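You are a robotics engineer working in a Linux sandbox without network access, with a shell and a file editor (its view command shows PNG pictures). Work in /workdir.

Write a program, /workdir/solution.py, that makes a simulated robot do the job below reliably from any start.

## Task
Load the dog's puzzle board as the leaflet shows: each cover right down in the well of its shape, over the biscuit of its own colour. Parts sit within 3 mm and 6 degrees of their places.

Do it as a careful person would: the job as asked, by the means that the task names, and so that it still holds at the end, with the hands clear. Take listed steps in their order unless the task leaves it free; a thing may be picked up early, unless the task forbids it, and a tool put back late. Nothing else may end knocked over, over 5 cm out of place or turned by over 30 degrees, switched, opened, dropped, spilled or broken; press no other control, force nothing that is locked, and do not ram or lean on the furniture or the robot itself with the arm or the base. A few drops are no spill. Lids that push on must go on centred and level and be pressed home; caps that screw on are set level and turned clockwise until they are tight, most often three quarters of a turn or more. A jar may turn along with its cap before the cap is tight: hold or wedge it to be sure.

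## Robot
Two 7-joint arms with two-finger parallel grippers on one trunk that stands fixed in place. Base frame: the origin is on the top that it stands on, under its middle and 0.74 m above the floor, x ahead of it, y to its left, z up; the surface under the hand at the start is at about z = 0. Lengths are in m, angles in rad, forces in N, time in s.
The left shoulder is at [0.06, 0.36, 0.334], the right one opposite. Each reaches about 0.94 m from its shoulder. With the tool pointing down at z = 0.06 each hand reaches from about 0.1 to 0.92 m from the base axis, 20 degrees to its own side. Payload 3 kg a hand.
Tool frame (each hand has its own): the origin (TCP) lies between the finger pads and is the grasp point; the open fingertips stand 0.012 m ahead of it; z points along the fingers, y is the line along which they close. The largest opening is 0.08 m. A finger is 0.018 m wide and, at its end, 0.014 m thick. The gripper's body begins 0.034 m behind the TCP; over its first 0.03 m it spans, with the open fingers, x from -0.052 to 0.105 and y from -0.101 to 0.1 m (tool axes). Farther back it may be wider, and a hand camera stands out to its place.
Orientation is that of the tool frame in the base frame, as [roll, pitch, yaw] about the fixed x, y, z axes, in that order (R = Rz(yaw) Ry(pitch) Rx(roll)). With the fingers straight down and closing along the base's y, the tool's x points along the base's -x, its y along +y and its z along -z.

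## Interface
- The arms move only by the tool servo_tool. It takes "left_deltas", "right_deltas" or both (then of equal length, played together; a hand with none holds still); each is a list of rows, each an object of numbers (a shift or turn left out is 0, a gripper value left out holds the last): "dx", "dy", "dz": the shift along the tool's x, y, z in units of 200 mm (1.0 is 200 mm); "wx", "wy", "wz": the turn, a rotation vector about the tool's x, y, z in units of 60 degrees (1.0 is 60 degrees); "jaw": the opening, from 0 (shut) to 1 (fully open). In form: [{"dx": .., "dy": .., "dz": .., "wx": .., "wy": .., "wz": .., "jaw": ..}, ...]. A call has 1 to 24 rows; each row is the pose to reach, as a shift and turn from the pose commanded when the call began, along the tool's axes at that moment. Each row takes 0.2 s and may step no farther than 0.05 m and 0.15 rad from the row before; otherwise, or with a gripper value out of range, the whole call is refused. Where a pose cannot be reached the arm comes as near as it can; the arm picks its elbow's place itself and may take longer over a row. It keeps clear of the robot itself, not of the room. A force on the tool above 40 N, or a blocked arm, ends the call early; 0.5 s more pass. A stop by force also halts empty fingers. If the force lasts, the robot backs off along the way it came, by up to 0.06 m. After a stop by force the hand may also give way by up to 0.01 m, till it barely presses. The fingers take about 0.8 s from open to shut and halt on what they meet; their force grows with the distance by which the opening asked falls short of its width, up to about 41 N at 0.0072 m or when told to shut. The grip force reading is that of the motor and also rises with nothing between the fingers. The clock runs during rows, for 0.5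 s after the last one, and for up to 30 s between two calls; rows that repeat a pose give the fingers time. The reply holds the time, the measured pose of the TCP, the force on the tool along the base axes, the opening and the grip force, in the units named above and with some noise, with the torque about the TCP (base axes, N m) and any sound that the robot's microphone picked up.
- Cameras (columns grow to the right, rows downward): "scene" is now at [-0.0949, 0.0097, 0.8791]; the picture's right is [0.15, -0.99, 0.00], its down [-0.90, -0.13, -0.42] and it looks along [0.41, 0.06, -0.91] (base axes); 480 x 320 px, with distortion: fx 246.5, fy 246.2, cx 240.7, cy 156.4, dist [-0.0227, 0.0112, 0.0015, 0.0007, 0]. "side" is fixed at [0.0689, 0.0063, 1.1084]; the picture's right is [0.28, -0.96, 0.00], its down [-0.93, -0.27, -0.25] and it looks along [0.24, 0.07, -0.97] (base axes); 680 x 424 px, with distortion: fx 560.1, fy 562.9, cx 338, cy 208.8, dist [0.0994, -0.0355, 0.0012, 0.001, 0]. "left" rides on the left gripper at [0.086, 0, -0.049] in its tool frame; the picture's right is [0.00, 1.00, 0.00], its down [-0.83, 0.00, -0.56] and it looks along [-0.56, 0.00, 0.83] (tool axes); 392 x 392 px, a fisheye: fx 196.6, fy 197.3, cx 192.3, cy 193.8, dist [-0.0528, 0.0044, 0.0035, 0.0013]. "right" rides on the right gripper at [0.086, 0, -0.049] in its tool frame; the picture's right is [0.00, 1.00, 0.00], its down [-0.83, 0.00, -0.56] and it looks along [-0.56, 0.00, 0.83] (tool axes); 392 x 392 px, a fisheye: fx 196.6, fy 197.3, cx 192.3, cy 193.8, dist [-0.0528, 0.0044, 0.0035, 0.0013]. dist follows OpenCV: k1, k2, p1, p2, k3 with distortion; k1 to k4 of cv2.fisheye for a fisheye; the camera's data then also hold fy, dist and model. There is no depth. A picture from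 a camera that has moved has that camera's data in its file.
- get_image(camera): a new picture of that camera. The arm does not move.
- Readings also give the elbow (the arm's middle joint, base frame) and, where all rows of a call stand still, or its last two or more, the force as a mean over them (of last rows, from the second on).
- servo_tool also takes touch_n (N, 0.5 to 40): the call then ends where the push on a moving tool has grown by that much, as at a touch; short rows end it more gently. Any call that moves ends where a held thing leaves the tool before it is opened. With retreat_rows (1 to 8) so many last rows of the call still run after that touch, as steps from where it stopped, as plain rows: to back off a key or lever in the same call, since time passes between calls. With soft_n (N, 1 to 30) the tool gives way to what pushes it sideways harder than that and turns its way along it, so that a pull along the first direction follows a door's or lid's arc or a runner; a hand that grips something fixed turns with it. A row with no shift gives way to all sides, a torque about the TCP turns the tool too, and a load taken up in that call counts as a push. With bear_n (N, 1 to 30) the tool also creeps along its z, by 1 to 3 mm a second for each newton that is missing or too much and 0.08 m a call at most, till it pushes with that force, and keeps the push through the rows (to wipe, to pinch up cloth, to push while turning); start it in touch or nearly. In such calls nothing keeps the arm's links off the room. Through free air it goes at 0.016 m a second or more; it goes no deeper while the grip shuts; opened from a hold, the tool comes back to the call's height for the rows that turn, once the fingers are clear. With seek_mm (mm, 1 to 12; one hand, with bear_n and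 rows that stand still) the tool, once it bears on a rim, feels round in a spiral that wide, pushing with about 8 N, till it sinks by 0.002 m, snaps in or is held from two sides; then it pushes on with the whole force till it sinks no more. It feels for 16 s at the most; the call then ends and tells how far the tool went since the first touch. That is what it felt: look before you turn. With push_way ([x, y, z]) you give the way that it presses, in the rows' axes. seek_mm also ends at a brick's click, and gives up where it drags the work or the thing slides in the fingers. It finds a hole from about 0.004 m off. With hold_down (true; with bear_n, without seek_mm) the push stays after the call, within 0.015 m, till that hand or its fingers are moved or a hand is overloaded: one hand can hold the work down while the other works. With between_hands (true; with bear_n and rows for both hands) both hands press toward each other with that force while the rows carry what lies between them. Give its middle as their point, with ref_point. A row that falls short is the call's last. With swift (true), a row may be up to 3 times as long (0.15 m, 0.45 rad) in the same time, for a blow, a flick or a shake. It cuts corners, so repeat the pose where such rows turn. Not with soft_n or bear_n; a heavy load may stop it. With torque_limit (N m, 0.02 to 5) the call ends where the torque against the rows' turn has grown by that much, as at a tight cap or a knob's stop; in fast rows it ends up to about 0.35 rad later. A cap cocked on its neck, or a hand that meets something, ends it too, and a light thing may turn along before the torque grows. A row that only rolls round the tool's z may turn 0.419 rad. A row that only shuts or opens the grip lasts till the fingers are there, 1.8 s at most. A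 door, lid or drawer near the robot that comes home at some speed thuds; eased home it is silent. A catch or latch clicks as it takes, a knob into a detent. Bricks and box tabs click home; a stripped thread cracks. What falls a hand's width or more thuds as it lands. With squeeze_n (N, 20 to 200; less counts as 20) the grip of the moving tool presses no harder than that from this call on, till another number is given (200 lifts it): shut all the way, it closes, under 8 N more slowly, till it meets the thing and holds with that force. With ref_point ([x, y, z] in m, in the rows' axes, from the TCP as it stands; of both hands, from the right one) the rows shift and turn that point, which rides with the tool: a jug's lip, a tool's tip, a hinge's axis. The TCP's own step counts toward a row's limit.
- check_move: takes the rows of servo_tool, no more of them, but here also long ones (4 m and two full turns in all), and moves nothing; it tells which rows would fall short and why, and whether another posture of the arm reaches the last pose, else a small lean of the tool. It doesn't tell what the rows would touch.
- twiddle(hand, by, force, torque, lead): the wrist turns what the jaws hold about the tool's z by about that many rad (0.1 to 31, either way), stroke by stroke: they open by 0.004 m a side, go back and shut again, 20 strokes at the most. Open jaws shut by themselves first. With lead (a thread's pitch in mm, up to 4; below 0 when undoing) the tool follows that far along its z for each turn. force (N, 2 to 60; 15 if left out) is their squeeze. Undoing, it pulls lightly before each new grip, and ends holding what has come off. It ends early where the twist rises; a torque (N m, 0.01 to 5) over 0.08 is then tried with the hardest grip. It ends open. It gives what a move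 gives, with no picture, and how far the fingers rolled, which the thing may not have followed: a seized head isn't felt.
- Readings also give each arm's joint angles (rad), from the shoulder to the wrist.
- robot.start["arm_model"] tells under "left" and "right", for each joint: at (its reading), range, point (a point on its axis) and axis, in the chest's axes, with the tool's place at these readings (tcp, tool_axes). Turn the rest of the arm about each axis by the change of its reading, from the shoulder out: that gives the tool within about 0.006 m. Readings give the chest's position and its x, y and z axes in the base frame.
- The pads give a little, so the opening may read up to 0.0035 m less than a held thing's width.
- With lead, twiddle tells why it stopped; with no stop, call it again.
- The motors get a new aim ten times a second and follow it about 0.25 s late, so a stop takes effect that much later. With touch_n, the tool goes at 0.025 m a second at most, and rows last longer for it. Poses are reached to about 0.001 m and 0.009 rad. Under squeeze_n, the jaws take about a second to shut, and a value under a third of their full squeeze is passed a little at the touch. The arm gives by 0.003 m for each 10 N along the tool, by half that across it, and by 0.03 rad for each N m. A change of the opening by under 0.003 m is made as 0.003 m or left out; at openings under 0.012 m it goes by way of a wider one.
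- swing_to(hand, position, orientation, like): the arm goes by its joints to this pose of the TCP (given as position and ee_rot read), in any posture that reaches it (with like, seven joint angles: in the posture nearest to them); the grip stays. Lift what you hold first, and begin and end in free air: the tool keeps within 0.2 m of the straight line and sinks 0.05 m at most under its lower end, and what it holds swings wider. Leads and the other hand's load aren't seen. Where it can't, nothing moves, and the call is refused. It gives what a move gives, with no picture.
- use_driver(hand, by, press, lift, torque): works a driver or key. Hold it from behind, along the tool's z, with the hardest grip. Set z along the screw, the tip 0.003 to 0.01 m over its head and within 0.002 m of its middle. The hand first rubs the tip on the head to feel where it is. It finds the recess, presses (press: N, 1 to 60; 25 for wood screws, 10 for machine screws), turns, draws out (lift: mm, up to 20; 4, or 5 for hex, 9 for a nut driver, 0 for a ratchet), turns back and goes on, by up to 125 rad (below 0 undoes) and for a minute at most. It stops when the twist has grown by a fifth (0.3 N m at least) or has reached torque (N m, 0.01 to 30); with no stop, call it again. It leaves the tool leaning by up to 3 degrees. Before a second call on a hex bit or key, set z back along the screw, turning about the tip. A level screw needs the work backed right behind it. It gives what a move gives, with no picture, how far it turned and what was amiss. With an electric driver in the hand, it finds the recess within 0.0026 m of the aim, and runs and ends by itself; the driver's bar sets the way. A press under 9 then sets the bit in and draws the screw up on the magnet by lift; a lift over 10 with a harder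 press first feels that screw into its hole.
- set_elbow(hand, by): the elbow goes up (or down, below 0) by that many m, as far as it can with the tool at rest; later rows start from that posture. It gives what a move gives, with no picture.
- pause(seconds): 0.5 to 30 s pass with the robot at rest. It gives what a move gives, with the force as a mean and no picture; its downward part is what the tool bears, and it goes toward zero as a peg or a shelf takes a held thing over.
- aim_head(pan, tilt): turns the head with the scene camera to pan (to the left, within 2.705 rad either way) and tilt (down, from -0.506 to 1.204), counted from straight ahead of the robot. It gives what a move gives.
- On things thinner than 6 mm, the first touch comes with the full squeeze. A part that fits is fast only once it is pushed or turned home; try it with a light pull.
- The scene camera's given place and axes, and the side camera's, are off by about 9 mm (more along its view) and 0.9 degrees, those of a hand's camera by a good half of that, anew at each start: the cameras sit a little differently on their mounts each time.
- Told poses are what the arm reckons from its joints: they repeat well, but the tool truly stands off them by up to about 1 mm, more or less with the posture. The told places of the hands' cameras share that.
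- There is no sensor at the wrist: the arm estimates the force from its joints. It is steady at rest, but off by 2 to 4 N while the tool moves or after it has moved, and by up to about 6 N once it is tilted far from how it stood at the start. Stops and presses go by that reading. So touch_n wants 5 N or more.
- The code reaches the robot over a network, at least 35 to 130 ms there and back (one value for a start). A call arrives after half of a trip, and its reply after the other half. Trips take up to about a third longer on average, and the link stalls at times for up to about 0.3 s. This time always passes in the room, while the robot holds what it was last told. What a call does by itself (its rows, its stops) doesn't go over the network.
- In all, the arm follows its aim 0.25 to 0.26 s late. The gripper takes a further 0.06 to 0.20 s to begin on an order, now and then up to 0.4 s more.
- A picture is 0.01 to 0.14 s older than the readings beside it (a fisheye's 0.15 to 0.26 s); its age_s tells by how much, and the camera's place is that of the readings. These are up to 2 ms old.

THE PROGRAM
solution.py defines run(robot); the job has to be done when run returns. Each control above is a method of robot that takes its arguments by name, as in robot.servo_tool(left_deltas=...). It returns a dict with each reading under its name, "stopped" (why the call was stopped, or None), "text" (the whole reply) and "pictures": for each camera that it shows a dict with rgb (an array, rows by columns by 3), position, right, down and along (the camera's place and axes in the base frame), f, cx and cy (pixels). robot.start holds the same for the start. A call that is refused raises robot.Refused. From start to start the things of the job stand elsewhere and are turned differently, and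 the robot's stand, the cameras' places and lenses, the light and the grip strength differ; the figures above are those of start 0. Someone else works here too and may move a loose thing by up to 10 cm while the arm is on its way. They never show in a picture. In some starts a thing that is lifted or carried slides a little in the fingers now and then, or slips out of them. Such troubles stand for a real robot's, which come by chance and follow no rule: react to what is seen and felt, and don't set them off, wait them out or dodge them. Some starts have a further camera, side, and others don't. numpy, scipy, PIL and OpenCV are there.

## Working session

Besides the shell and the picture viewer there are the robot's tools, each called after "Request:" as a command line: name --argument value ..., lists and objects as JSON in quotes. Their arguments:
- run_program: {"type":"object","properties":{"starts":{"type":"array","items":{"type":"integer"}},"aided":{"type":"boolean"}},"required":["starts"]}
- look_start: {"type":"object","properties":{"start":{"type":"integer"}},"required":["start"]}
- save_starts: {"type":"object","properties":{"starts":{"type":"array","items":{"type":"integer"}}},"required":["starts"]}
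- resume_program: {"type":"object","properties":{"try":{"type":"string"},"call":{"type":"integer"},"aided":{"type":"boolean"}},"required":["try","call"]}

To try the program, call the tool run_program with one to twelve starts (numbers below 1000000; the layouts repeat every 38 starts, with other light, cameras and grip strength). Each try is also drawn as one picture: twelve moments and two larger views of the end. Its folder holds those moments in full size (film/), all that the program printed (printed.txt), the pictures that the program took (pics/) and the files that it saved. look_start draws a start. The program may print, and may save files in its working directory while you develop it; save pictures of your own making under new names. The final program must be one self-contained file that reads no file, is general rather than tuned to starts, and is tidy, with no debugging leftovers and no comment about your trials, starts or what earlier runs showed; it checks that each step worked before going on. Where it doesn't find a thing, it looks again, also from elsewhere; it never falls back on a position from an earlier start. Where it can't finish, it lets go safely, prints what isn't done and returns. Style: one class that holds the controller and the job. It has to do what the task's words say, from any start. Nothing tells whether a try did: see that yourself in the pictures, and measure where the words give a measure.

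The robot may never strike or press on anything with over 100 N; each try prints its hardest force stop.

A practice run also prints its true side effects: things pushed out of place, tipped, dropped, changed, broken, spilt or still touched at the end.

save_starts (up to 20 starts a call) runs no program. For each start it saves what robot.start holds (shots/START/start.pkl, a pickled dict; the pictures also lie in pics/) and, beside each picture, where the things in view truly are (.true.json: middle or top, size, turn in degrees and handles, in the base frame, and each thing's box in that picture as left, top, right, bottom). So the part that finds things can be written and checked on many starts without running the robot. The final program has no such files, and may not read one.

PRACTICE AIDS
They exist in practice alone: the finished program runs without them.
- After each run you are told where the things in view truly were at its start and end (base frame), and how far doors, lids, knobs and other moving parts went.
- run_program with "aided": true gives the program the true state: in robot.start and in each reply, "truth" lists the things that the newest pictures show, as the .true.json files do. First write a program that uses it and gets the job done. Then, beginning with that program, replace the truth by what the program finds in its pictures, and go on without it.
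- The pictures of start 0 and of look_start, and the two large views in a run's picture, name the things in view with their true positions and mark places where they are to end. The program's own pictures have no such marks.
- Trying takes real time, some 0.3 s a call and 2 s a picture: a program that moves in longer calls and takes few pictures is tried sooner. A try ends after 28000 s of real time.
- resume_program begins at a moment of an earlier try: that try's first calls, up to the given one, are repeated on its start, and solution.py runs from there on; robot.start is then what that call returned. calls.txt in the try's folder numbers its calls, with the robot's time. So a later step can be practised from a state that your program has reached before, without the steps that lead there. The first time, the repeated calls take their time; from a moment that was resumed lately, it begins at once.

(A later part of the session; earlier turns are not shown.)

```bash
cd /workdir && cat src/e_job.py
```

```text
# ---------------------------------------------------------------- the job

JOINT_MARGINS = 0.05, 0.03, 0.05, 0.03, 0.08, 0.03, 0.08
FULL_OPENING = 0.08
HOVER = 0.05
JAW_PLAY, WELL_PLAY = 0.02, 0.005
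CARRY_STEP, SWING_ROOM = 0.06, 0.012
EASY = 3.0
TIPPED = 0.9
SQUEEZE = 20


class PuzzleLoader:
    """Finds the board and its parts, and loads the parts one by one."""

    def __init__(self, robot):
        self.robot = robot
        self.state = robot.start
        self.limits = np.array(robot.start["arm_model"]["right"]["range"]) + np.outer(JOINT_MARGINS, (1, -1))
        self.troubles = RuntimeError, robot.Refused
        self.aim = {hand: self.tool(hand) for hand in HANDS}
        self.mounts = {camera: np.eye(4) for camera in MOUNT_SPREAD}
        self.parts = [new_part(colour, kind) for kind in ("biscuit", "cover") for colour in WELLS]
        self.board = None
        self.room = []
        self.held = None
        self.lift = UP * HOVER
        self.chance = np.random.default_rng(0)

    # ------------------------------------------------------------ readings and plain moves

    def tool(self, hand):
        rotation = Rotation.from_euler("xyz", self.state[hand + "_ee_rot"])
        return frame(self.state[hand + "_position"], rotation.as_matrix())

    def angles(self, hand):
        return np.array(self.state[hand + "_joint angles"])

    def opening(self, hand):
        return self.state[hand + "_opening"]

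    def rows(self, hand, pose, step):
        """Rows for a straight move from the commanded pose."""
        change = np.linalg.inv(self.aim[hand]) @ pose
        shift, spin = change[:3, 3], Rotation.from_matrix(change[:3, :3]).as_rotvec()
        count = int(np.clip(np.ceil(max(np.linalg.norm(shift) / step, np.linalg.norm(spin) / 0.12)), 1, 24))
        whole = np.r_[shift / 0.2, spin / (np.pi / 3)]
        return [dict(zip(("dx", "dy", "dz", "wx", "wy", "wz"), (whole * row / count).tolist()))
                for row in range(1, count + 1)]

    def move(self, hand, pose, step=0.02, **options):
        """Go straight to a pose; tell whether the move ran to its end."""
        self.state = self.robot.servo_tool(**{hand + "_deltas": self.rows(hand, pose, step)}, **options)
        self.aim[hand] = self.tool(hand) if self.state["stopped"] else pose
        self.check_hold()
        return not self.state["stopped"]

    def can_move(self, hand, pose):
        return "fall short" not in self.robot.check_move(**{hand + "_deltas": self.rows(hand, pose, 0.02)})["text"]

    def swing(self, hand, angles):
        pose = arm_shape(hand, angles)[0]
        self.state = self.robot.swing_to(hand=hand, position=pose[:3, 3].tolist(), like=angles.tolist(),
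                                         orientation=Rotation.from_matrix(pose[:3, :3]).as_euler("xyz").tolist())
        self.aim[hand] = self.tool(hand) if self.state["stopped"] else pose
        self.check_hold()
        if self.state["stopped"]:
            raise RuntimeError(f"the {hand} arm was stopped: {self.state['stopped']}")

    def set_jaws(self, hand, opening, **options):
        self.state = self.robot.servo_tool(**{hand + "_deltas": [{"jaw": min(1.0, opening / FULL_OPENING)}]}, **options)

    def check_hold(self):
        held = self.held
        if held and "left the tool" in (self.state["stopped"] or ""):
            self.state = dict(self.robot.pause(seconds=1), stopped=self.state["stopped"])
        if held and self.opening(held.hand) < 0.008:
            self.held = None
            self.lose(held.part, self.tool(held.hand))
            raise RuntimeError(f"the {held.part.name} slipped out of the fingers")

    # ------------------------------------------------------------ planning

    def obstacles(self, *without):
        seen = [part for part in self.parts if part.pose is not None and not any(part is one for one in without)]
        blocks = room_blocks(*self.room) + [block(self.board, *BOARD_HALF, 0, BOARD_TOP)]
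        return blocks + [one for part in seen for one in part_blocks(part, part.pose)]

    def on_board(self, part, pose):
        return pose is not None and (abs(middle_of(part, np.linalg.inv(self.board) @ pose)[:2]) < BOARD_HALF).all()

    def by_board(self, part):
        """Whether a part is so near the board that it may lean on it."""
        return (abs(middle_of(part, np.linalg.inv(self.board) @ part.pose)[:2]) - part.size < BOARD_HALF).all()

    def sunk(self, part, pose):
        """Whether the fingers have to reach into a well to hold a part at this pose."""
        return not part.cover and self.on_board(part, pose) and middle_of(part, pose)[2] < BOARD_TOP

    def open_hand(self, part, pose, grip):
        """The balls that have to stay clear when the open hand is round a part."""
        return GRIPPER_BALLS / 1000 if self.sunk(part, pose) else hand_balls(grip.width + JAW_PLAY)

    def posture(self, hand, pose, balls, blocks, near=None, budget=np.inf):
        """The best clear posture for a pose, and its cost; None if there is none."""
        options = postures(hand, pose, self.limits)
        cost = strain(options, self.limits)
        if near is not None:
            cost = cost + 3 * ((options - near) ** 2).sum(1)
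        order = np.argsort(cost)[:np.count_nonzero(cost < budget)]
        for batch in (order[:1], order[1:250:6]):
            clear = batch[arm_gaps(hand, options[batch], balls, blocks).min(1) > 0] if len(batch) else batch
            if len(clear):
                return SimpleNamespace(angles=options[clear[0]], cost=cost[clear[0]])
        return None

    def approach(self, hand, pose, balls, blocks, budget, overhung=False):
        """A posture from which the hand can go straight down, or else along its fingers, to a pose; or None."""
        low = self.posture(hand, pose, balls, blocks, budget=budget)
        along = pose[:3, 2] * HOVER / min(pose[2, 2], -0.3)
        for extra, lift in enumerate([along] if overhung else [UP * HOVER, along]) if low else ():
            if lift is not along or hand_room(frame(np.outer((0.3, 0.6), lift)) @ pose, balls, blocks).min() > 0:
                high = self.posture(hand, frame(lift) @ pose, balls, blocks, near=low.angles, budget=budget - extra)
                if high:
                    return SimpleNamespace(angles=high.angles, lift=lift, cost=max(low.cost, high.cost) + extra)
        return None

    def seats(self, part):
        """The poses in which a part sits rightly on the board."""
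        count = 6 if part.sides == ROUND else part.sides
        return np.array([self.board @ part.seat @ flat(0, 0, 2 * np.pi * k / count) for k in range(count)])

    def plan(self, part, source, targets, blocks, budget, tolls=0.0, grips=None):
        """The cheapest hand, grip and target with which to take a part from source to one of the targets."""
        ways = 1.5 * np.linalg.norm((targets - source)[:, :2, 3], axis=1) + tolls
        order = np.argsort(ways)[:np.count_nonzero(ways < budget)]
        if not len(order):
            return None
        best, targets, ways = None, targets[order], ways[order]
        final, tipped = self.on_board(part, targets[0]), tilt(source) > TIPPED
        if grips is None:
            grips = tipped_grips(part, source) if tipped else plain_grips(part.cover)
        for grip in grips:
            if grip.cost + ways[0] > budget or (not grip.fits and (final or self.sunk(part, source))):
                break
            tool = source @ grip.pose
            taking, leaving = (self.open_hand(part, pose, grip) for pose in (source, targets[0]))
            if hand_room(tool, taking, blocks) < 0:
                continue
            free = hand_room(targets @ grip.pose, leaving, blocks) > 0
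            failed = [hand for hand, old in part.failures if np.linalg.norm((tool - old) * (1, 1, 1, 40)) < 0.7]
            for hand in [hand for hand in HANDS if hand not in failed and free.any()]:
                start = self.approach(hand, tool, taking, blocks, budget - grip.cost - ways[0], tipped and part.cover)
                for target, way in zip(targets[free], ways[free]) if start else ():
                    cost = grip.cost + start.cost + way
                    end = cost < budget and self.approach(hand, target @ grip.pose, leaving, blocks, budget - cost)
                    if end and (cost := cost + end.cost + 0.15 * np.linalg.norm(start.angles - end.angles)) < budget:
                        budget = cost - 0.3
                        best = SimpleNamespace(cost=cost, part=part, source=source, hand=hand, grip=grip,
                                               start=start, end=end, target=target, final=final)
        return best

    def free_spots(self, part, blocks, away_from=()):
        """Places on the bench where a part can be set down, the nearest and roomiest first."""
        spots = np.array(list(product(np.arange(0.15, 0.6, 0.02), np.arange(-0.54, 0.55, 0.02), [0.0])))
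        room = gaps(spots[:, None], np.linalg.norm(part.foot[0]), blocks).min(1)
        cost = np.linalg.norm(spots - part.pose[:3, 3], axis=1) - 4 * np.minimum(room, 0.06)
        free = (room > 0.018) & (gaps(spots[:, None], 0.11, BODY + list(away_from)).min(1) > 0)
        while free.any():
            spot = spots[np.where(free, cost, 9).argmin()]
            free &= np.linalg.norm(spots - spot, axis=1) > 0.055
            yield spot

    def stopovers(self, part, blocks):
        """Poses in which a part can stand on the bench, and for each the cost of the way on into its well."""
        poses, tolls = [], []
        for spot in self.free_spots(part, blocks):
            same_spot = np.linalg.norm(spot - part.pose[:3, 3]) < 0.05
            remote = 8 + 8 * np.linalg.norm(spot - self.board[:3, 3]) + 9 * same_spot
            for yaw in heading(part.pose) + np.radians([0, 45, 90, 135]):
                onward = self.plan(part, flat(*spot[:2], yaw), self.seats(part), blocks, 6.0)
                poses += [flat(*spot[:2], yaw), flat(*spot[:2], yaw + np.pi)]
                tolls += [onward.cost if onward else remote] * 2
            if np.count_nonzero(np.array(tolls) < EASY) >= 48:
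                break
        return np.reshape(poses, (-1, 4, 4)), np.array(tolls)

    def spins(self, part, spots):
        """A part as it lies, but set on the bench at each of these spots and turned every way."""
        centred = resting(part, part.pose[:3, :3])
        poses = [flat(*spot[:2], yaw) @ centred for spot, yaw in product(spots, np.arange(8) * np.pi / 4)]
        return np.reshape(poses, (-1, 4, 4))

    def plan_righting(self, part, blocks):
        """Set a tipped part on its foot, or so nearly that it drops onto it; else first lay it handier for that."""
        poses, tolls = self.stopovers(part, blocks)
        axis, leans = unit(np.cross(part.pose[2, :3], UP)), np.array([0.15, 0.35, 0.55])
        poses = np.vstack([poses @ resting(part, Rotation.from_rotvec(axis * lean).as_matrix()) for lean in leans])
        tolls = np.add.outer(3 * leans, tolls).ravel()
        plan = self.plan(part, part.pose, poses, blocks, 14.0, tolls)
        if plan:
            return plan
        lying = self.spins(part, islice(self.free_spots(part, blocks), 9))
        onward = [self.plan(part, pose, poses, blocks, 9.0, tolls) for pose in lying]
        return self.plan(part, part.pose, lying, blocks, 25.0, np.array([one.cost if one else 25 for one in onward]))

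    def tips_clear(self, part, grip):
        """Whether the open fingertips stay off the board, also where they reach into a well."""
        outer = (grip.width + WELL_PLAY) / 2 + FINGER_THICKNESS
        tips = apply(np.linalg.inv(self.board) @ part.pose @ grip.pose, rectangle(FINGER_HALF_WIDTH, outer, FINGERTIPS))
        return (tips[:, 2] > np.where(on_board_top(tips), BOARD_TOP, WELL_FLOOR) + 0.0005).all()

    def plan_fishing(self, part, blocks):
        """Pick a part by its top, however it lies, and let it fall flat on the bench."""
        grips = [grip for grip in top_grips(part, part.pose) if not self.sunk(part, part.pose) or self.tips_clear(part, grip)]
        spots = [spot for spot in islice(self.free_spots(part, blocks), 12) if np.linalg.norm(spot - part.pose[:3, 3]) > 0.05]
        return self.plan(part, part.pose, self.spins(part, spots), blocks, 8.0, grips=grips)

    def plan_load(self, part, blocks):
        """Straight into the well where that is easy, else by way of a better grip."""
        if tilt(part.pose) > 0.35 and self.sunk(part, part.pose):
            return None
        if tilt(part.pose) > TIPPED:
            return self.plan_righting(part, blocks)
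        direct = self.plan(part, part.pose, self.seats(part), blocks, 8.0)
        if direct and direct.cost < EASY + 1:
            return direct
        poses, tolls = self.stopovers(part, blocks)
        return self.plan(part, part.pose, poses, blocks, direct.cost if direct else 25.0, tolls) or direct

    def plan_clearing(self, part, away_from):
        """A plan that moves a part out of the way of another."""
        blocks = self.obstacles(part)
        spots = self.free_spots(part, blocks, [block(away_from.pose, 0, 0, 0.07, 1)])
        return self.plan(part, part.pose, self.spins(part, islice(spots, 20)), blocks, 8.0)

    def next_plan(self, part):
        """What to do next to get a part into its well: move it, or first move a part that hems it in."""
        plan = self.plan_load(part, self.obstacles(part)) or self.plan_fishing(part, self.obstacles(part))
        if plan and plan.cost < 9:
            return plan
        loose = [other for other in self.parts if other is not part and other.pose is not None
                 and not self.in_place(other) and np.linalg.norm((other.pose - part.pose)[:2, 3]) < 0.2]
        ideal = self.plan_load(part, self.obstacles(part, *loose))
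        if ideal and (not plan or ideal.cost < plan.cost - 2):
            balls = hand_balls(ideal.grip.width + JAW_PLAY)
            for other in loose:
                if hand_room(part.pose @ ideal.grip.pose, balls, part_blocks(other, other.pose)) < 0:
                    clearing = self.plan_clearing(other, part)
                    if clearing:
                        return clearing
        if not plan and part.failures:
            part.failures.clear()
            return self.next_plan(part)
        return plan

    def in_place(self, part):
        if part.pose is None:
            return False
        seat = self.board @ part.seat
        off = np.linalg.inv(seat) @ nearest_turn(part, part.pose, seat)
        return np.linalg.norm(off[:3, 3]) < 0.0025 and tilt(off) < 0.09 and abs(heading(off)) < 0.07

    def route(self, hand, goal, balls, blocks):
        """Postures that lead to the goal by clear swings."""
        start = self.angles(hand)
        stops = [start, goal, PARKED]
        for angles, rise in product((start, (start + goal) / 2, goal), (0.02, 0.045, 0.09, 0.16)):
            higher = self.posture(hand, raised(arm_shape(hand, angles)[0], rise), balls, blocks, near=angles)
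            stops += [higher.angles] if higher else []
        stops = np.array(stops)
        margins = np.minimum(arm_gaps(hand, stops[:2], balls, blocks).min(0) - 0.002, SWING_ROOM)
        length = np.linalg.norm(stops[:, None] - stops, axis=-1)
        length += 0.1 * (length > 0)
        height = arm_shape(hand, stops)[0][:, 2, 3]

        def reach(here, there):
            """The farthest clear posture on the straight way."""
            way = np.linspace(here, there, 2 + int(np.linalg.norm(there - here) / 0.04))
            blocked = np.flatnonzero((arm_gaps(hand, way, balls, blocks) <= margins).any(1))
            return way[max(blocked[0] - 3, 0)] if len(blocked) else there

        @cache
        def clear(a, b):
            return a == b or np.array_equal(reach(stops[a], stops[b]), stops[b])

        def cost(pair):
            a, b = pair
            return length[0, a] + length[a, b] + length[b, 1] + 5 * max(height[a], height[b], *height[:2])

        for a, b in sorted(product(range(len(stops)), repeat=2), key=cost):
            if clear(0, a) and clear(b, 1) and clear(a, b):
                return stops[[index for index in dict.fromkeys((0, a, b, 1)) if index > 1] + [1]]
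        spreads = self.chance.choice([0.2, 0.5, 1.0], (700, 1))
        aims = stops[self.chance.integers(3, size=len(spreads))] + self.chance.normal(0, spreads, (len(spreads), 7))
        found = winding_route(start, goal, np.clip(aims, *self.limits.T), reach)
        if not found:
            raise RuntimeError(f"the {hand} arm has no clear way")
        return found

    # ------------------------------------------------------------ planned moves

    def travel(self, hand, goal):
        """Swing to a posture, clear of everything, with the other arm out of the way."""
        if goal is not PARKED:
            self.park(other_hand(hand))
        balls, part = hand_balls(self.opening(hand)), self.held and self.held.part
        if part:
            foot = np.vstack([along_edges(part.foot, 0.012)[0], part.foot[::1 + part.sides // 9]])
            rims = apply(self.held.pose, np.vstack([foot, foot + UP * part.plain]))
            balls = np.vstack([balls, np.c_[rims, np.full(len(rims), 0.002)]])
        here = self.angles(hand)
        for stop in self.route(hand, goal, balls, self.obstacles(part)):
            tools = arm_shape(hand, np.linspace(here, stop, 9))[0]
            length = np.linalg.norm(np.diff(tools[:, :3, 3], axis=0), axis=1).sum()
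            count = int(np.ceil(max(*abs(stop - here) * (1, 1, 1, 1, 1, 1, 0.3), length / CARRY_STEP if part else 0)))
            for angles in np.linspace(here, stop, count + 1)[1:-1]:
                with suppress(self.robot.Refused):
                    self.swing(hand, angles)
            self.swing(hand, stop)
            here = stop

    def park(self, hand):
        if np.linalg.norm(self.tool(hand) - arm_shape(hand, PARKED)[0]) > 0.05:
            self.travel(hand, PARKED)

    def point_camera(self, hand, point, height, yaws):
        """Bring a hand's camera to look at a point from above, at the first of these yaws that can be had."""
        balls, blocks = hand_balls(self.opening(hand)), self.obstacles()
        for rise, lean, yaw in product((0, 0.06), (0, 0.4), yaws):
            rotation = turn(2, yaw) @ turn(1, lean) @ DOWN
            pose = frame(point + UP * rise - rotation[:, 2] * height, rotation)
            found = hand_room(pose, balls, blocks) > 0.015 and self.posture(hand, pose, balls, blocks, budget=1.5)
            if found:
                self.travel(hand, found.angles)
                return True
        return False
```

```bash
cd /workdir && cat src/f_look.py
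```

```text
    # ------------------------------------------------------------ looking

    def look(self, camera):
        """A new picture, taken at rest, with the robot as it stood in it."""
        self.state = self.robot.pause(seconds=0.5)
        view = new_view(camera, self.robot.get_image(camera=camera)["pictures"][camera])
        view.boxes, balls = body_boxes(), []
        for hand in HANDS:
            balls.append(np.c_[arm_shape(hand, self.angles(hand))[1], LINK_RADII + 0.008])
            if hand == camera:
                view.boxes += gripper_boxes(self.tool(hand), self.opening(hand))
            else:
                gripper = hand_balls(self.opening(hand))
                balls.append(np.c_[apply(self.tool(hand), gripper[:, :3]), gripper[:, 3] + 0.005])
        view.balls = np.vstack(balls)
        return self.prepare(view)

    def on_bench(self, points):
        """Which points are on the bench, as told by the carton in its corner; before that is found, near its middle."""
        x, y = points[..., 0], points[..., 1]
        if not self.room:
            return (x > 0) & (x < 0.4) & (abs(y) < 0.5)
        corner = self.room[1][:2, 3] + (0.1, 0.2)
        return (x > -0.05) & (x < corner[0]) & (y < corner[1]) & (y > corner[1] - 1.28)

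    def prepare(self, view):
        """Work out, by what is known now, where a picture was taken from and where it shows the bench."""
        view.pose = view.told @ self.mounts[view.camera]
        view.ways = view.rays @ view.pose[:3, :3].T
        ground = on_level(view.pose[:3, 3], view.ways, 0)
        view.depth = depth_of(view, view.boxes + (room_boxes(*self.room) if self.room else []), view.balls)
        view.depth[view.depth > np.linalg.norm(ground - view.pose[:3, 3], axis=-1)] = 9
        view.bench = (view.depth > 8) & self.on_bench(ground)
        if self.board is not None:
            board = box(self.board, (*np.negative(BOARD_HALF), 0), (*BOARD_HALF, BOARD_TOP))
            view.bench |= depth_of(view, [board]) < np.minimum(view.depth, 8)
        view.colours = colour_maps(view)
        return view

    def where(self, part):
        """The pose of a part, also while it is held; None if it is not known or is under a cover."""
        if self.held and self.held.part is part:
            return self.tool(self.held.hand) @ self.held.pose
        return None if self.covered(part) else part.pose

    def covered(self, part):
        return not part.cover and self.in_place(part) and self.in_place(self.mate(part))

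    def mate(self, part):
        """The cover of a biscuit, or the biscuit of a cover."""
        return next(other for other in self.parts if other.colour == part.colour and other is not part)

    def behind_parts(self, view, depth, parts):
        """A depth picture to which these parts are added."""
        for part in parts:
            pose = self.where(part)
            if pose is not None and ahead(view, pose):
                mask = silhouette(view, part, pose, self.floor(part, pose))
                distance = np.linalg.norm(apply(pose, part.corners) - view.pose[:3, 3], axis=1).min()
                depth = np.where(cv2.dilate(mask, np.ones((3, 3))), np.minimum(depth, distance), depth)
        return depth

    def floor(self, part, pose):
        """The height under which the board hides a part that stands in a well."""
        return (BOARD_TOP if part.cover else WELL_FLOOR) * self.on_board(part, pose)

    def evidence(self, view, part):
        """For each pixel: 1 if it shows this part's colour, -1 if it shows something else, 0 if it can't tell."""
        others = [other for other in self.parts if other is not part]
        alike = [other for other in others if other.colour == part.colour or {other.colour, part.colour} == GREYS]
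        free = np.full(view.depth.shape, np.float32(9))
        evidence = (2 * view.colours[part.colour] - 1) * view.bench * (self.behind_parts(view, free, alike) > 8)
        return np.where(self.behind_parts(view, free, others) > 8, evidence, np.maximum(evidence, 0)).astype(np.float32)

    def guesses(self, view, part, evidence):
        """Where the part may stand, going by the patches of its colour that are about its size."""
        _, _, stats, middles = cv2.connectedComponentsWithStats((evidence > 0).astype(np.uint8))
        eye, found = view.pose[:3, 3], []
        for area, (column, row) in zip(stats[1:, cv2.CC_STAT_AREA], middles[1:].round().astype(int)):
            way = view.ways[row, column]
            pixels = (view.lens[1] / np.linalg.norm(on_level(eye, way, 0.02) - eye)) ** 2
            size = area / (pixels * (0.0036 if part.cover else 0.0008))
            if area > 5 and 0.2 < size < 3:
                found += [(abs(np.log(size)), pose) for pose in self.stands(part, eye, way)]
        return [pose for _, pose in sorted(found, key=lambda one: one[0])[:6]]

    def stands(self, part, eye, way):
        """The poses, on the bench, on the board or in a well, in which a part's middle lies on this line of sight."""
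        for level in (0, BOARD_TOP, part.seat[2, 3]):
            pose = flat(*on_level(eye, way, level + part.middle[2])[:2], 0, level)
            place = (np.linalg.inv(self.board) @ pose)[:2, 3]
            from_well = min(np.linalg.norm(place - well[:2]) for well in WELLS.values())
            if level == (0 if (abs(place) > BOARD_HALF).any() else part.seat[2, 3] if from_well < 0.012 else BOARD_TOP):
                yield pose

    def fit_part(self, view, part, pose, evidence, askew=False):
        """Fit a part's edges from a guess; its merit is nil unless enough of them show and its colour bears it out."""
        tipped = tilt(pose) > TIPPED
        play = 0.006 if askew else 0.001 * (tipped and part.cover)
        spread = np.array([0.003, 0.003, 0, 0, 0, 0.15 if tipped else 0.08]) + play * np.array([0.4, 0.4, 1, 20, 20, 4])
        depth = self.behind_parts(view, view.depth, [other for other in self.parts if other is not part])
        fit = fit_thing(view, part, self.board, depth, pose, spread)
        said = votes(view, part, fit.pose, evidence)
        borne_out = fit.hits > 25 and np.maximum(said, said * (0.2 if tipped else 1)).sum() > 0
        fit.merit = borne_out * (fit.share - 0.06 * askew)
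        return fit

    def match_part(self, view, part, pose, evidence, yaws=None):
        yaws = np.arange(0, 2 * np.pi / part.sides, 0.25) if yaws is None else yaws
        return match(view, part, pose, yaws, evidence, self.floor(part, pose))

    def other_guesses(self, view, part, pose, evidence):
        """The ways in which a part that shows about here may stand or lie."""
        eye, standing, lying = view.pose[:3, 3], [], []
        for stand in self.stands(part, eye, middle_of(part, pose) - eye):
            standing.append(self.match_part(view, part, stand, evidence))
            for rotation, yaw in product(part.tipped, np.arange(8 if part.cover else 4) * np.pi / 4):
                guess = stand @ flat(0, 0, yaw) @ resting(part, rotation)
                lying.append(self.match_part(view, part, guess, evidence, (-0.26, 0, 0.26)))
        return [found.pose for found in standing + sorted(lying, key=lambda one: -one.overlap)[:6]]

    def recognise(self, view, part, guesses, evidence, odd):
        """The exact pose of a part that is thought to be near these poses, or None; odd, it need not be level."""
        fits = [self.fit_part(view, part, pose, evidence) for pose in guesses]
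        troubled = not self.in_place(part) and part.blur > 0 and (part.last is not None or len(part.failures) > 1)
        if odd and (troubled or max(fit.merit for fit in fits) < 0.6):
            others = self.other_guesses(view, part, guesses[-1], evidence)
            fits += [self.fit_part(view, part, pose, evidence) for pose in others]
        for level in [fit.pose for fit in fits if odd and fit.merit and tilt(fit.pose) < 0.01]:
            askew = self.fit_part(view, part, raised(level, 0.003), evidence, True)
            sinks = min(level[2, 3], part.seat[2, 3]) - apply(askew.pose, part.foot)[:, 2].min()
            if tilt(askew.pose) > 0.12 and sinks < 0.002:
                fits.append(askew)
        best = max(fits, key=lambda fit: fit.merit + 0.03 * (fit is fits[0]))
        return best.pose if best.merit > 0.42 else None

    def locate(self, view, part):
        """Look for a part wherever its colour shows, unless it is known better; forget a place that is seen empty."""
        evidence = self.evidence(view, part)
        if part.pose is not None and ahead(view, part.pose):
            said = votes(view, part, part.pose, evidence)
            if said.sum() > 0 and blur(view, part.pose) > part.blur:
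                return
            if len(said) > 60 and said.mean() < -0.8 and blur(view, part.pose) < (0.005 if part.cover else 0.002):
                self.lose(part, part.pose)
        if self.in_place(part):
            return
        tried = [self.match_part(view, part, pose, evidence) for pose in self.guesses(view, part, evidence)]
        least, roughest = (0.5 if part.cover else 0.7, 0.008) if part.pose is None else (0.85, 0.003)
        for found in sorted(tried, key=lambda one: -one.overlap):
            pose, rough = found.pose, blur(view, found.pose)
            odd = part.last is not None and rough < 0.002
            if found.overlap < (0.45 if odd else 0.6) or found.shown < least or rough > roughest:
                continue
            if rough < 0.002:
                pose = self.recognise(view, part, [pose], evidence, odd)
            if pose is not None:
                moved = part.pose is None or np.linalg.norm((pose - part.pose)[:3, 3]) > 0.008 + 5 * rough
                if moved or rough < part.blur:
                    part.pose, part.blur = pose, rough
                return
        if part.pose is None:
            part.unseen &= (sample(evidence, project(view, SPOTS)) > -0.9) | (blur(view, frame(SPOTS)) > 0.002)

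    def lose(self, part, near):
        """Note that a part has to be looked for anew, first near this pose."""
        part.pose, part.blur, part.doubt = None, np.inf, max(part.doubt, 1)
        part.last, part.unseen = near[:3, 3], np.ones(len(SPOTS), bool)

    def notice(self, view, but=None):
        """Update all parts that stand in a picture, the covers first."""
        for part in self.parts[::-1]:
            maybe_covered = not part.cover and self.in_place(part) and self.mate(part).pose is None
            if part is not but and not self.covered(part) and not maybe_covered:
                self.locate(view, part)

    def inspect(self, hand, part):
        """Find the exact pose of the part under a hand, or that it is not there."""
        view = self.look(hand)
        if self.on_board(part, part.pose):
            self.track_board(view)
        self.notice(view, but=part)
        evidence = self.evidence(view, part)
        rough = self.match_part(view, part, part.pose, evidence).pose
        guesses = [part.pose, self.match_part(view, part, rough, evidence).pose]
        part.pose, part.blur = self.recognise(view, part, guesses, evidence, True), blur(view, part.pose)
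        if part.pose is None:
            self.lose(part, guesses[0])
            self.locate(view, part)
        return view

    def sight(self, hand, doubt):
        """Measure, in one picture, how the held part sits in the fingers and where the board is."""
        view, held, tool = self.look(hand), self.held, self.tool(hand)
        fit = fit_thing(view, held.part, self.board, view.depth, tool @ held.pose, doubt * held.part.slide, tool)
        if fit.share > 0.42:
            held.pose = np.linalg.inv(tool) @ fit.pose
        if not self.track_board(view):
            raise RuntimeError("the board is not where it was")
        self.notice(view, but=held.part)

    def track_board(self, view):
        """Fit the board anew, and move what stands on it along; False if it is not seen."""
        depth = self.behind_parts(view, view.depth, self.parts)
        fit = fit_board(view, depth, self.board, 5, 1e-5)
        if fit.share < 0.65 and (guess := find_board(view)) is not None:
            fit = fit_board(view, depth, guess, 8, 1e-5)
        if fit.share < 0.65 or fit.hits < 30:
            return False
        board = flat(*fit.pose[:2, 3], heading(fit.pose))
        for part in self.parts:
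            if self.on_board(part, part.pose):
                part.pose = board @ np.linalg.inv(self.board) @ part.pose
        self.board = board
        return True

    def overlook(self):
        """Look over the whole bench with the head's camera, with both arms out of the way."""
        for hand in HANDS:
            self.park(hand)
        view = self.look("scene")
        self.track_board(view)
        self.notice(view)

    def look_at(self, point, height, yaws):
        """A picture of a point by the nearer hand that can take one; None if neither can."""
        for hand in HANDS if point[1] > 0 else HANDS[::-1]:
            if self.point_camera(hand, point, height, yaws):
                return self.look(hand)
        return None

    def study(self, part):
        """Find out how a part lies, however that is, from pictures taken from three sides."""
        near, part.doubt = middle_of(part, part.pose), 0
        views = [self.look_at(near, 0.11, yaw + np.array([0, 0.3, -0.3, np.pi])) for yaw in (0, 1.4, -1.4)]
        views, others = [view for view in views if view], [other for other in self.parts if other is not part]
        evidences = [self.evidence(view, part) for view in views]
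        for view in views:
            view.depth = self.behind_parts(view, view.depth, others)
        guesses = [part.pose, *tumbled(views, evidences, part, near)] if len(views) > 1 else []
        fits = [fit_from_all(views, part, self.board, pose) for pose in guesses]
        fits = [fit for fit in fits if fit.share > 0.45 and shows_colour(views, evidences, part, fit.pose)]
        if not fits:
            raise RuntimeError(f"it can't be made out how the {part.name} lies")
        part.pose, part.blur = plainest(part, max(fits, key=lambda fit: fit.share).pose), 0

    def search(self, part):
        """Look for a part with the hands' cameras, first near where it was last."""
        part.unseen &= self.on_bench(SPOTS) & (gaps(SPOTS[:, None], 0.02, BODY + room_blocks(*self.room)).min(1) > 0)
        ways = np.linalg.norm(SPOTS - (self.board[:3, 3] / 2 if part.last is None else part.last), axis=1)
        while part.pose is None and part.unseen.any():
            spot = SPOTS[np.where(part.unseen, ways, 9).argmin()]
            part.unseen &= np.linalg.norm(SPOTS - spot, axis=1) > 0.05
            if view := self.look_at(spot, 0.16, (0, 0.8, -0.8, np.pi, 1.6, -1.6)):
                self.notice(view)
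        if part.pose is None:
            part.unseen[:] = True
            raise RuntimeError(f"the {part.name} is nowhere to be seen")

    def find_room(self, view):
        """Find the leaflet behind the board, and a carton to either side of it."""
        known, self.room = self.room, []
        view, self.room, found = self.prepare(view), known, []
        for thing, aside in zip(new_room(), (0, 0.45, -0.45)):
            whole = cv2.morphologyEx(np.float32(view.colours[thing.colour] > 0.5), cv2.MORPH_CLOSE, np.ones((15, 15)))
            evidence = (2 * whole * (view.colours["red"] < 0.5) - 1) * (view.depth > 8)
            guess = flat(*self.board[:2, 3] + (0.22, aside), -np.pi / 2)
            rough = match(view, thing, guess, np.radians([0, -5, 5, -10, 10]), evidence)
            if rough.overlap < 0.55:
                raise RuntimeError(f"the {thing.name} is not seen")
            spread = (0.006, 0.006, 0, 0, 0, 0.03)
            found.append(fit_thing(view, thing, self.board, view.depth, rough.pose, spread).pose)
            paint(view.depth, outlines(view, thing, found[-1]), 0.5)
        self.room = found

    def survey(self, aside):
        """Find the board, the room and the parts, and learn from the board how the cameras sit."""
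        overview = self.look("scene")
        fits = board_in(overview, find_board(overview), 3)
        if not fits:
            raise RuntimeError("the board is not seen")
        self.board, self.mounts = fit_mounts(fits, flat(*fits[0].pose[:2, 3], heading(fits[0].pose)))
        self.find_room(overview)
        for hand, (height, yaw) in product(HANDS, ((0.17, 0.0), (0.1, 0.9), (0.1, -0.9))):
            yaws = yaw + aside + np.array([0, 0.3, -0.3, np.pi, 1.6, -1.6])
            if self.point_camera(hand, self.board[:3, 3] + UP * BOARD_TOP, height, yaws):
                view = self.look(hand)
                fits += board_in(view, find_board(view) if len(fits) == 1 else self.board, 12)
                self.board, self.mounts = fit_mounts(fits, self.board)
                if len(fits) == 2:
                    self.find_room(overview)
        self.find_room(overview)
        cameras = [fit.view.camera for fit in fits]
        worst = max(np.median(abs(misses(self.prepare(fit.view), fit.marks, self.board))) for fit in fits)
        if min(map(cameras.count, HANDS)) < 2 or worst > 0.8:
            raise RuntimeError("the pictures of the board don't agree")
        for fit in fits:
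            self.notice(fit.view)
```

```bash
cd /workdir && cat src/g_steps.py; cat dev/wrap.py dev/wrap_vis.py dev/wrap_run.py; cat dev/sum.sh; cat dev/y5.py
```

```text
    # ------------------------------------------------------------ taking and putting

    def rise(self, hand):
        """Go back up, out from among the things."""
        self.move(hand, frame(self.lift) @ self.aim[hand])

    def descend(self, hand, pose, force):
        """Go down to a pose until something is felt, and felt again if that is early; give the height that is left."""
        left = np.inf
        for _ in range(4):
            self.move(hand, pose, step=0.005, touch_n=force)
            before, left = left, self.tool(hand)[2, 3] - pose[2, 3]
            if left < 0.0042 or before - left < 0.001:
                break
        return left

    def play(self, part, pose):
        """How much wider than a part the fingers open round it."""
        return WELL_PLAY if self.sunk(part, pose) else JAW_PLAY

    def take(self, plan):
        """Look at the part from close by, grip it and lift it. False if it lies otherwise than planned."""
        part, hand, grip, planned = plan.part, plan.hand, plan.grip, plan.source
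        play = self.play(part, planned)
        self.set_jaws(hand, grip.width + play)
        self.travel(hand, plan.start.angles)
        self.lift = plan.start.lift
        self.inspect(hand, part)
        if part.pose is None:
            raise RuntimeError(f"the {part.name} is no longer where it was")
        part.pose = nearest_turn(part, part.pose, planned)
        change = np.linalg.inv(planned) @ part.pose
        if tilt(change) > TIPPED:
            raise RuntimeError(f"the {part.name} doesn't lie as it seemed to")
        upright_knob = part.cover and max(tilt(planned), tilt(part.pose)) < 0.1
        pose = (frame((part.pose - planned)[:3, 3]) @ planned if upright_knob else part.pose) @ grip.pose
        if (np.linalg.norm(change[:3, 3]) > 0.008 or abs(heading(change)) > 0.2 or tilt(change) > 0.2
                or self.in_place(part)
                or hand_room(pose, self.open_hand(part, part.pose, grip), self.obstacles(part)) < -0.0015):
            return False
        self.move(hand, frame(0.7 * self.lift) @ pose)
        if not self.can_move(hand, pose):
            raise RuntimeError(f"the {hand} arm can't get down to the {part.name}")
        if self.descend(hand, pose, 10) > 0.003:
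            raise RuntimeError(f"the {hand} hand met something above the {part.name}")
        self.set_jaws(hand, 0, squeeze_n=SQUEEZE)
        if abs(self.opening(hand) + 0.0012 - grip.width) > 0.0012 + grip.give * grip.width:
            self.set_jaws(hand, min(grip.width, self.opening(hand)) + play)
            raise RuntimeError(f"the fingers didn't close on the {part.name}")
        inside = np.linalg.inv(self.tool(hand)) @ part.pose
        inside[1, 3] -= (inside @ grip.pose)[1, 3]
        if not part.cover and tilt(planned) < TIPPED:
            inside = inside @ flat(0, 0, wrap(np.arctan2(-inside[1, 0], inside[1, 1]), np.pi / 2))
        self.held = SimpleNamespace(hand=hand, part=part, pose=inside, origin=part.pose, start=plan.start)
        self.rise(hand)
        return True

    def release(self):
        """Open the fingers and rise; a part that is nearly upright is taken to settle on its foot."""
        held, self.held = self.held, None
        pose = self.tool(held.hand) @ held.pose
        held.part.pose = levelled(held.part, pose) if tilt(pose) < TIPPED else pose
        self.set_jaws(held.hand, self.opening(held.hand) + self.play(held.part, held.part.pose))
        self.rise(held.hand)

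    def set_down(self, target):
        """Stand the held part on the bench, below where it hangs."""
        hand = self.held.hand
        height = (self.aim[hand] @ self.held.pose)[2, 3] - target[2, 3]
        self.descend(hand, frame(-self.lift * (height + 0.002) / self.lift[2]) @ self.aim[hand], 6)
        self.release()

    def insert(self):
        """Line the held part up with its well, and lower it until it sits on the floor."""
        hand, part = self.held.hand, self.held.part
        slack = 0.0035 if part.cover else 0.0025
        for attempt in range(4):
            self.sight(hand, 1 + attempt)
            if part.cover and not self.in_place(self.mate(part)):
                raise RuntimeError(f"the {self.mate(part).name} is not in its pocket")
            seat = nearest_turn(part, self.board @ part.seat, self.tool(hand) @ self.held.pose)
            pose = seat @ np.linalg.inv(self.held.pose)
            if np.linalg.norm((pose - self.tool(hand))[:2, 3]) > 0.02:
                raise RuntimeError("the board has been moved")
            self.move(hand, raised(pose, 0.024))
            left = self.descend(hand, raised(pose, -0.003), 6) - 0.003
            if left > slack and attempt > 0:
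                self.move(hand, self.aim[hand], bear_n=6, seek_mm=3)
                left = self.tool(hand)[2, 3] - pose[2, 3]
            if left < slack:
                self.release()
                return
            self.move(hand, raised(pose, HOVER - 0.01))
        raise RuntimeError(f"the {part.name} doesn't go into its well")

    def put(self, plan):
        self.travel(plan.hand, plan.end.angles)
        self.lift = plan.end.lift
        if plan.final:
            self.insert()
        else:
            self.set_down(plan.target)
        self.inspect(plan.hand, plan.part)

    def put_back(self):
        self.travel(self.held.hand, self.held.start.angles)
        self.lift = self.held.start.lift

    def let_go(self):
        """Put back what is still held, and lift both hands clear."""
        if self.held:
            self.attempt(self.put_back)
        if self.held:
            self.set_down(self.held.origin)
        for hand in HANDS:
            if self.tool(hand)[2, 3] < 0.065:
                self.rise(hand)

    # ------------------------------------------------------------ the whole job

    def attempt(self, step, *arguments):
        """Run a step; tell whether it ran without trouble."""
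        try:
            step(*arguments)
        except self.troubles as trouble:
            print(f"Trouble: {trouble}")
            return False
        return True

    def carry(self, plan):
        """Carry a plan out; if its grip is of no use, note that, so that another is tried next."""
        part = plan.part
        part.doubt += 1
        part.failures.append((plan.hand, plan.source @ plan.grip.pose))
        taken = self.take(plan)
        part.failures.pop()
        if taken:
            part.doubt = 0
            self.put(plan)

    def load(self, part):
        """Work on one part until it is seen to be in its place; a cover waits for its biscuit."""
        for _ in range(20):
            if part.pose is None:
                if not (self.attempt(self.overlook) and self.attempt(self.search, part)):
                    return
            elif self.in_place(part) or part.cover and not self.in_place(self.mate(part)):
                return
            elif part.doubt + 2 * self.by_board(part) > 2:
                self.attempt(self.study, part)
            elif plan := self.next_plan(part):
                if not self.attempt(self.carry, plan):
                    self.attempt(self.let_go)
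                    self.attempt(self.overlook)
            elif part.blur > 0:
                part.blur, part.doubt = 0, 3
            else:
                print(f"Trouble: no grip reaches the {part.name}")
                return

    def begin(self, aside):
        """Take both arms out of the way, turn the head if asked to, and survey the bench."""
        for hand in HANDS:
            if self.room:
                self.park(hand)
            else:
                self.move(hand, raised(self.aim[hand], 0.06), step=0.03)
                self.swing(hand, PARKED)
        if aside:
            self.state = self.robot.aim_head(pan=aside / 3, tilt=1.1)
        self.survey(aside)

    def work(self):
        if not any(self.attempt(self.begin, aside) for aside in (0, 0.2, -0.2, 0.5, -0.5)):
            print("Nothing is loaded: the board and the things round it could not be measured.")
            return
        for part in self.parts:
            if part.pose is None:
                self.attempt(self.search, part)
        for _ in range(3):
            for part in self.parts:
                self.load(part)
            self.attempt(self.let_go)
            self.attempt(self.overlook)
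            left = [part.name for part in self.parts if not self.in_place(part)]
            if not left:
                print("The board is loaded.")
                return
        print("Not in place: " + ", ".join(left))


def run(robot):
    PuzzleLoader(robot).work()


# ======================= DEV WRAPPER =======================
import pickle, time, traceback
COV={'round cover':'green','square cover':'red','six-sided cover':'black','three-sided cover':'yellow','five-sided cover':'white'}
class Spy:
    def __init__(s,robot):
        s._r=robot; s.start=robot.start; s.Refused=robot.Refused; s.log=[]; s.last=robot.start; s.job=None; s.n=0
    def __getattr__(s,name):
        f=getattr(s._r,name)
        def call(**kw):
            s.n+=1
            try: o=f(**kw)
            except s.Refused as e:
                print(f'   [{s.n}] REFUSED',name,e,{k:np.round(v,2).tolist() for k,v in kw.items() if k in('position','like')}); raise
            if name=='get_image':
                import inspect as I
                j=s.job; h=j.held
                s.log.append(dict(n=s.n,cam=kw['camera'],tag=[x.function for x in I.stack(0)[1:5]],state={k:v for k,v in s.last.items() if k not in('pictures','truth','arm_model')},truth=o.get('truth'),
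                    pic={k:v for k,v in o['pictures'][kw['camera']].items() if k!='rgb'},held=h and (h.part.name,h.pose.copy()),focus=getattr(j,'focus',None),board=j.board,room=list(j.room),parts={p.name:p.pose for p in j.parts},mounts={k:v.copy() for k,v in j.mounts.items()}))
            elif name!='check_move':
                s.last=o
                if o.get('stopped') and 'changed by as much' not in o['stopped']: print(f'   [{s.n}] STOP',name,o['stopped'])
                if name=='swing_to':
                    e=abs(np.array(o[kw['hand']+'_joint angles'])-kw['like']).max()
                    if e>.35: print(f'   [{s.n}] posture off',np.round(kw['like'],2),o[kw['hand']+'_joint angles'])
                if 'seek_mm' in kw: print(f'   [{s.n}] SEEK',o['stopped'],o['text'][-200:].replace('\n',' ') if not o['stopped'] else '')
                if 'heard' in o['text'] or 'sound' in o['text']: print(f'   [{s.n}] SOUND',[l for l in o['text'].split('\n') if 'heard' in l or 'sound' in l])
            elif 'fall short' in o['text']: print(f'   [{s.n}]',o['text'][:160])
            return o
        return call
def true_poses(things,old):
    """name -> (pose, tilt)"""
    T={}; bones=[t for t in things if t['name']=='bone biscuit']
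    for i,t in enumerate(things):
        n=t['name']; c=np.array(t['centre'],float); a=np.radians(t['yaw'])
        if n=='bone biscuit':
            if len(bones)==5: col=['green','red','black','yellow','white'][[id(b) for b in bones].index(id(t))]
            else:
                order=['green','red','black','yellow','white']
                lo=max([order.index(COV[u['name']])+1 for u in things[:i] if u['name'] in COV]+[0]+[order.index(k.split()[0])+1 for k in T if k.endswith('biscuit')]); hi=min([order.index(COV[u['name']]) for u in things[i:] if u['name'] in COV]+[4])
                cand=order[lo:hi+1] or order
                col=min(cand,key=lambda k:np.linalg.norm(old[k+' biscuit'][:2,3]-c[:2]) if old.get(k+' biscuit') is not None else .15)
            name=col+' biscuit'
        elif n in COV:
            c[:2]-={'yellow':0.0125,'white':0.0032}.get(COV[n],0)*np.array([-np.sin(a),np.cos(a)]); name=COV[n]+' cover'
        else: name=n
        T[name]=flat(c[0],c[1],a,t['foot_top_z'][0]); T[name+'/tilt']=t['tilt']; T[name+'/centre']=np.array(t['centre'])
    return T
LAST={}
def spied(f):
    def g(*a,**k): LAST[f.__name__]=o=f(*a,**k); LAST.setdefault('all',[]).append(o); return o
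    return g
def share(P): return next((round(float(f.share),2) for f in LAST['all'] if np.allclose(f.pose,P,atol=1e-6)),None)
fit_from_all=spied(fit_from_all); fit_thing=spied(fit_thing); fit_board=spied(fit_board)
class Dev(PuzzleLoader):
    known={}
    def true(s,o):
        T=true_poses(o.get('truth') or [],s.known)
        for k,v in T.items():
            if '/' in k: continue
            if k in s.known and not(s.held and s.held.part.name==k) and k not in s.handled and (d:=np.linalg.norm((s.known[k]-v)[:2,3]))>.004:
                print(f'   [{s.robot.n}] TRUTH moved {k} {1000*d:.0f} mm from',s.known[k][:3,3].round(3),'to',v[:3,3].round(3),'turn',round(np.degrees(wrap(heading(v)-heading(s.known[k])))),'tilt',T[k+'/tilt'])
            if not(s.held and s.held.part.name==k): s.handled.discard(k)
            s.known[k]=v
        return T
    handled=set()
    def take(s,plan):
        g=plan.grip.pose; s.focus=plan.part.name
        print(f"[{s.robot.n}] t={s.state['t']:.0f} {plan.part.name} {plan.hand} final={plan.final} cost {plan.cost:.1f} lean {np.degrees(np.arcsin(g[2,0])):.0f} w{plan.grip.width*1000:.0f} sh{1000*np.hypot(*g[:2,3]):.0f}")
        try: return super().take(plan)
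        finally:
            if s.held or plan.part.pose is None: s.handled.add(plan.part.name)
    def descend(s,hand,pose,force):
        left=super().descend(hand,pose,force)
        if s.held or left>.002: print(f'   [{s.robot.n}] down: left {1000*left:.1f}',s.state[hand+'_contact_force'],'opening',s.opening(hand))
        return left
    def note(s):
        T=s.true(dict(truth=s.robot.log[-1]['truth'])); return T
    def err(s,p,A,T):
        return np.r_[1000*(A-T)[:3,3],0 if p.sides==ROUND else np.degrees(wrap(heading(A)-heading(T),2*np.pi/p.sides))].round(1)
    def look(s,camera):
        LAST['all']=[]; v=super().look(camera); s.T=s.note(); return v
    def survey(s,a):
        super().survey(a); K=s.known
        print('   survey: missing',[p.name for p in s.parts if p.pose is None],*[(1000*(a-K[n]@flat(0,d,0))[:2,3]).round(1) for a,n,d in zip([s.board]+s.room,('puzzle board','leaflet','dog toys carton','dog leads carton'),(0,-.0885,0,0)) if n in K])
    def search(s,part):
        n=len(s.robot.log); s.focus=part.name
        try: super().search(part)
        finally: print(f'   [{s.robot.n}] SEARCH',part.name,len(s.robot.log)-n,'pics',part.pose is not None and part.pose[:3,3].round(3),s.known.get(part.name,np.eye(4))[:3,3].round(3))
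    def inspect(s,hand,part):
        v=super().inspect(hand,part); T=s.T; n=part.name
        o=f'   [{s.robot.n}] p{len(s.robot.log)-1} inspect'
        if part.pose is None: print(o,'NOT SEEN',n in T and (T[n][:3,3].round(3),T[n+'/tilt'])); return v
        if n in T and max(T[n+'/tilt'],np.degrees(tilt(part.pose)))>4:
            c=(part.corners.max(0)+part.corners.min(0))/2; print(o,'ODD est tilt',round(np.degrees(tilt(part.pose))),'true',T[n+'/tilt'],T[n+'/centre'],'centre err',(1000*(apply(part.pose,c[None])[0]-T[n+'/centre'])).round(1),'share',share(part.pose),'upright',max([round(float(f.share),2) for f in LAST['all'] if tilt(f.pose)<.01 and np.linalg.norm((f.pose-part.pose)[:2,3])<.03],default=None)); return v
        if part.pose[2,3]>.004: o+=f' SEAT est {s.err(part,part.pose,s.board@part.seat)} ok={s.in_place(part)}'+(f" true {s.err(part,T[n],s.known['puzzle board']@part.seat)}" if n in T else '')
        print(o,'share',share(part.pose),*(('err',s.err(part,part.pose,T[n]),'tilt',T[n+'/tilt']) if n in T else ()))
        return v
    def sight(s,hand,k):
        old,b=s.held.pose,s.board; super().sight(hand,k); T=s.T; p=s.held.part; n=p.name
        def six(A): d=A@np.linalg.inv(old); return np.r_[1000*(A-old)[:3,3],np.degrees(Rotation.from_matrix(d[:3,:3]).as_rotvec())[1:]].round(1)
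        print(f'   [{s.robot.n}] p{len(s.robot.log)-1} sight',six(s.held.pose),share(s.tool(hand)@s.held.pose),'board',(1000*((s.board-b)@p.seat)[:2,3]).round(1),round(LAST['fit_board'].share,2),
              *(('true',six(np.linalg.inv(s.tool(hand))@nearest_turn(p,T[n],s.tool(hand)@old))[[0,1,2,4]],T[n+'/tilt']) if n in T else ()))
    def study(s,part):
        n=part.name; s.focus=n; old=part.pose
        try: super().study(part)
        finally:
            T=s.T; c=(part.corners.max(0)+part.corners.min(0))/2
            print(f'   [{s.robot.n}] p{len(s.robot.log)-1} STUDY',n,'was',round(np.degrees(tilt(old))),'est tilt',round(np.degrees(tilt(part.pose))),*(('true',T[n+'/tilt'],T[n+'/centre'],'err',(1000*(apply(part.pose,c[None])[0]-T[n+'/centre'])).round(1)) if n in T else ()),'best',round(max([f.share for f in LAST['all']],default=0),2))
def run(robot):
    import contextlib, io
    spy=Spy(robot); t0=time.process_time(); out=io.StringIO()
    try:
        with contextlib.redirect_stdout(out):
            job=Dev(spy); spy.job=job
            try: job.work()
            except Exception: traceback.print_exc(file=out)
    finally:
        pickle.dump(spy.log,open('log.pkl','wb')); open('dev.txt','w').write(out.getvalue())
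        print('\n'.join([l[:150] for l in out.getvalue().split('\n') if l and l[0] not in ' ['][-8:]))
        print('cpu',round(time.process_time()-t0),'calls',spy.n,'pics',len(spy.log))
for d in "$@"; do echo "== $d: $(tail -1 $d/dev.txt)"; grep -E "STUDY|ODD|NOT SEEN|Trouble|SEARCH|STOP|REFUSED|SOUND|TRUTH|SEEK|posture off|missing \['|Error|ok=False" $d/dev.txt | cut -c1-140
python - $d <<'P'
import re,sys
t=open(sys.argv[1]+'/dev.txt').read()
E=[[float(x) for x in m.split()] for m in re.findall(r'SEAT.*true \[(.*?)\]',t)]
S=[float(x) for x in re.findall(r'inspect.*share (0\.\d+)',t)]; H=[float(x) for x in re.findall(r'sight \[.*?\] (0\.\d+)',t)]; B=[float(x) for x in re.findall(r'board \[.*?\] ([01]\.\d+)',t)]
if E: print('   seats',len(E),'max xy %.1f z %.1f yaw %.1f'%(max((e[0]**2+e[1]**2)**.5 for e in E),max(abs(e[2]) for e in E),max(abs(e[3]) for e in E)),'sights',t.count(' sight '),'detours',t.count('final=False'),'min shares',min(S),min(H),min(B),'None',t.count('] None'))
P
done
exec(open('/workdir/dev/w9.py').read().rsplit("\nif __name__",1)[0])
import re
for d in sys.argv[1:]:
    L,j=own2(d); t=open(d+'/dev.txt').read().split('\n'); o=[]
    for i,l in enumerate(t):
        if 'DROP' in l:
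            n=' '.join(l.split()[1:3]); k=max(int(m.group(1)) for x in t[:i] if (m:=re.search(r'\] p(\d+) ',x)))
            e=next((e for e in L[k+1:] if n in e['T']),None)
            if e is None: o.append(n+' ?'); continue
            c=apply(np.linalg.inv(e['known']['puzzle board']),e['T'][n+'/centre'][None])[0]
            rest=t[i+2:]; end=next((q for q,x in enumerate(rest) if 'ok=True' in x),len(rest)); tries=sum(x[:1]=='[' for x in rest[:end])
            o.append(f"{n[0]}{n.split()[1][0]} t{e['T'][n+'/tilt']} z{1000*c[2]:.0f} e{1000*(abs(c[:2])-BOARD_HALF).max():.0f} n{tries}")
    print(d[-3:],' | '.join(o))
```

```bash
cd /workdir && cp -r src dev/src_027 && cat src/*.py > /tmp/final.py; awk 'length>120 {print FNR": "$0}' /tmp/final.py; python dev/lint.py /tmp/final.py; cat dev/ed.py
```

```text
890:     patch = cv2.warpAffine(np.maximum(evidence, 0.4 * evidence), np.c_[np.eye(2) * scale, 32 - scale * centre], (64, 64))
918:     return (np.hstack([votes(view, part, pose, evidence) for view, evidence in zip(views, evidences)]) > 0).mean() > 0.35
1135:         grips = [grip for grip in top_grips(part, part.pose) if not self.sunk(part, part.pose) or self.tips_clear(part, grip)]
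1136:         spots = [spot for spot in islice(self.free_spots(part, blocks), 12) if np.linalg.norm(spot - part.pose[:3, 3]) > 0.05]
unused def __init__
unused arg free_spots self
unused arg spins self
unused arg lose self
blank 20 def turn(axis, angle):
blank 583 def profiles(view, points, ways, reach):
blank 623     def errors(tried):
blank 702     def unpack(changes):
blank 897     def ranked(poses):
1751 lines
def sub(p,*pairs):
    s=open(p).read()
    for a,b in zip(pairs[::2],pairs[1::2]):
        assert s.count(a)==1,(p,a,s.count(a)); s=s.replace(a,b)
    open(p,'w').write(s)
def between(p,a,b,new):
    s=open(p).read(); i=s.index(a); j=s.index(b,i) if b else len(s); open(p,'w').write(s[:i]+new+s[j:])
```

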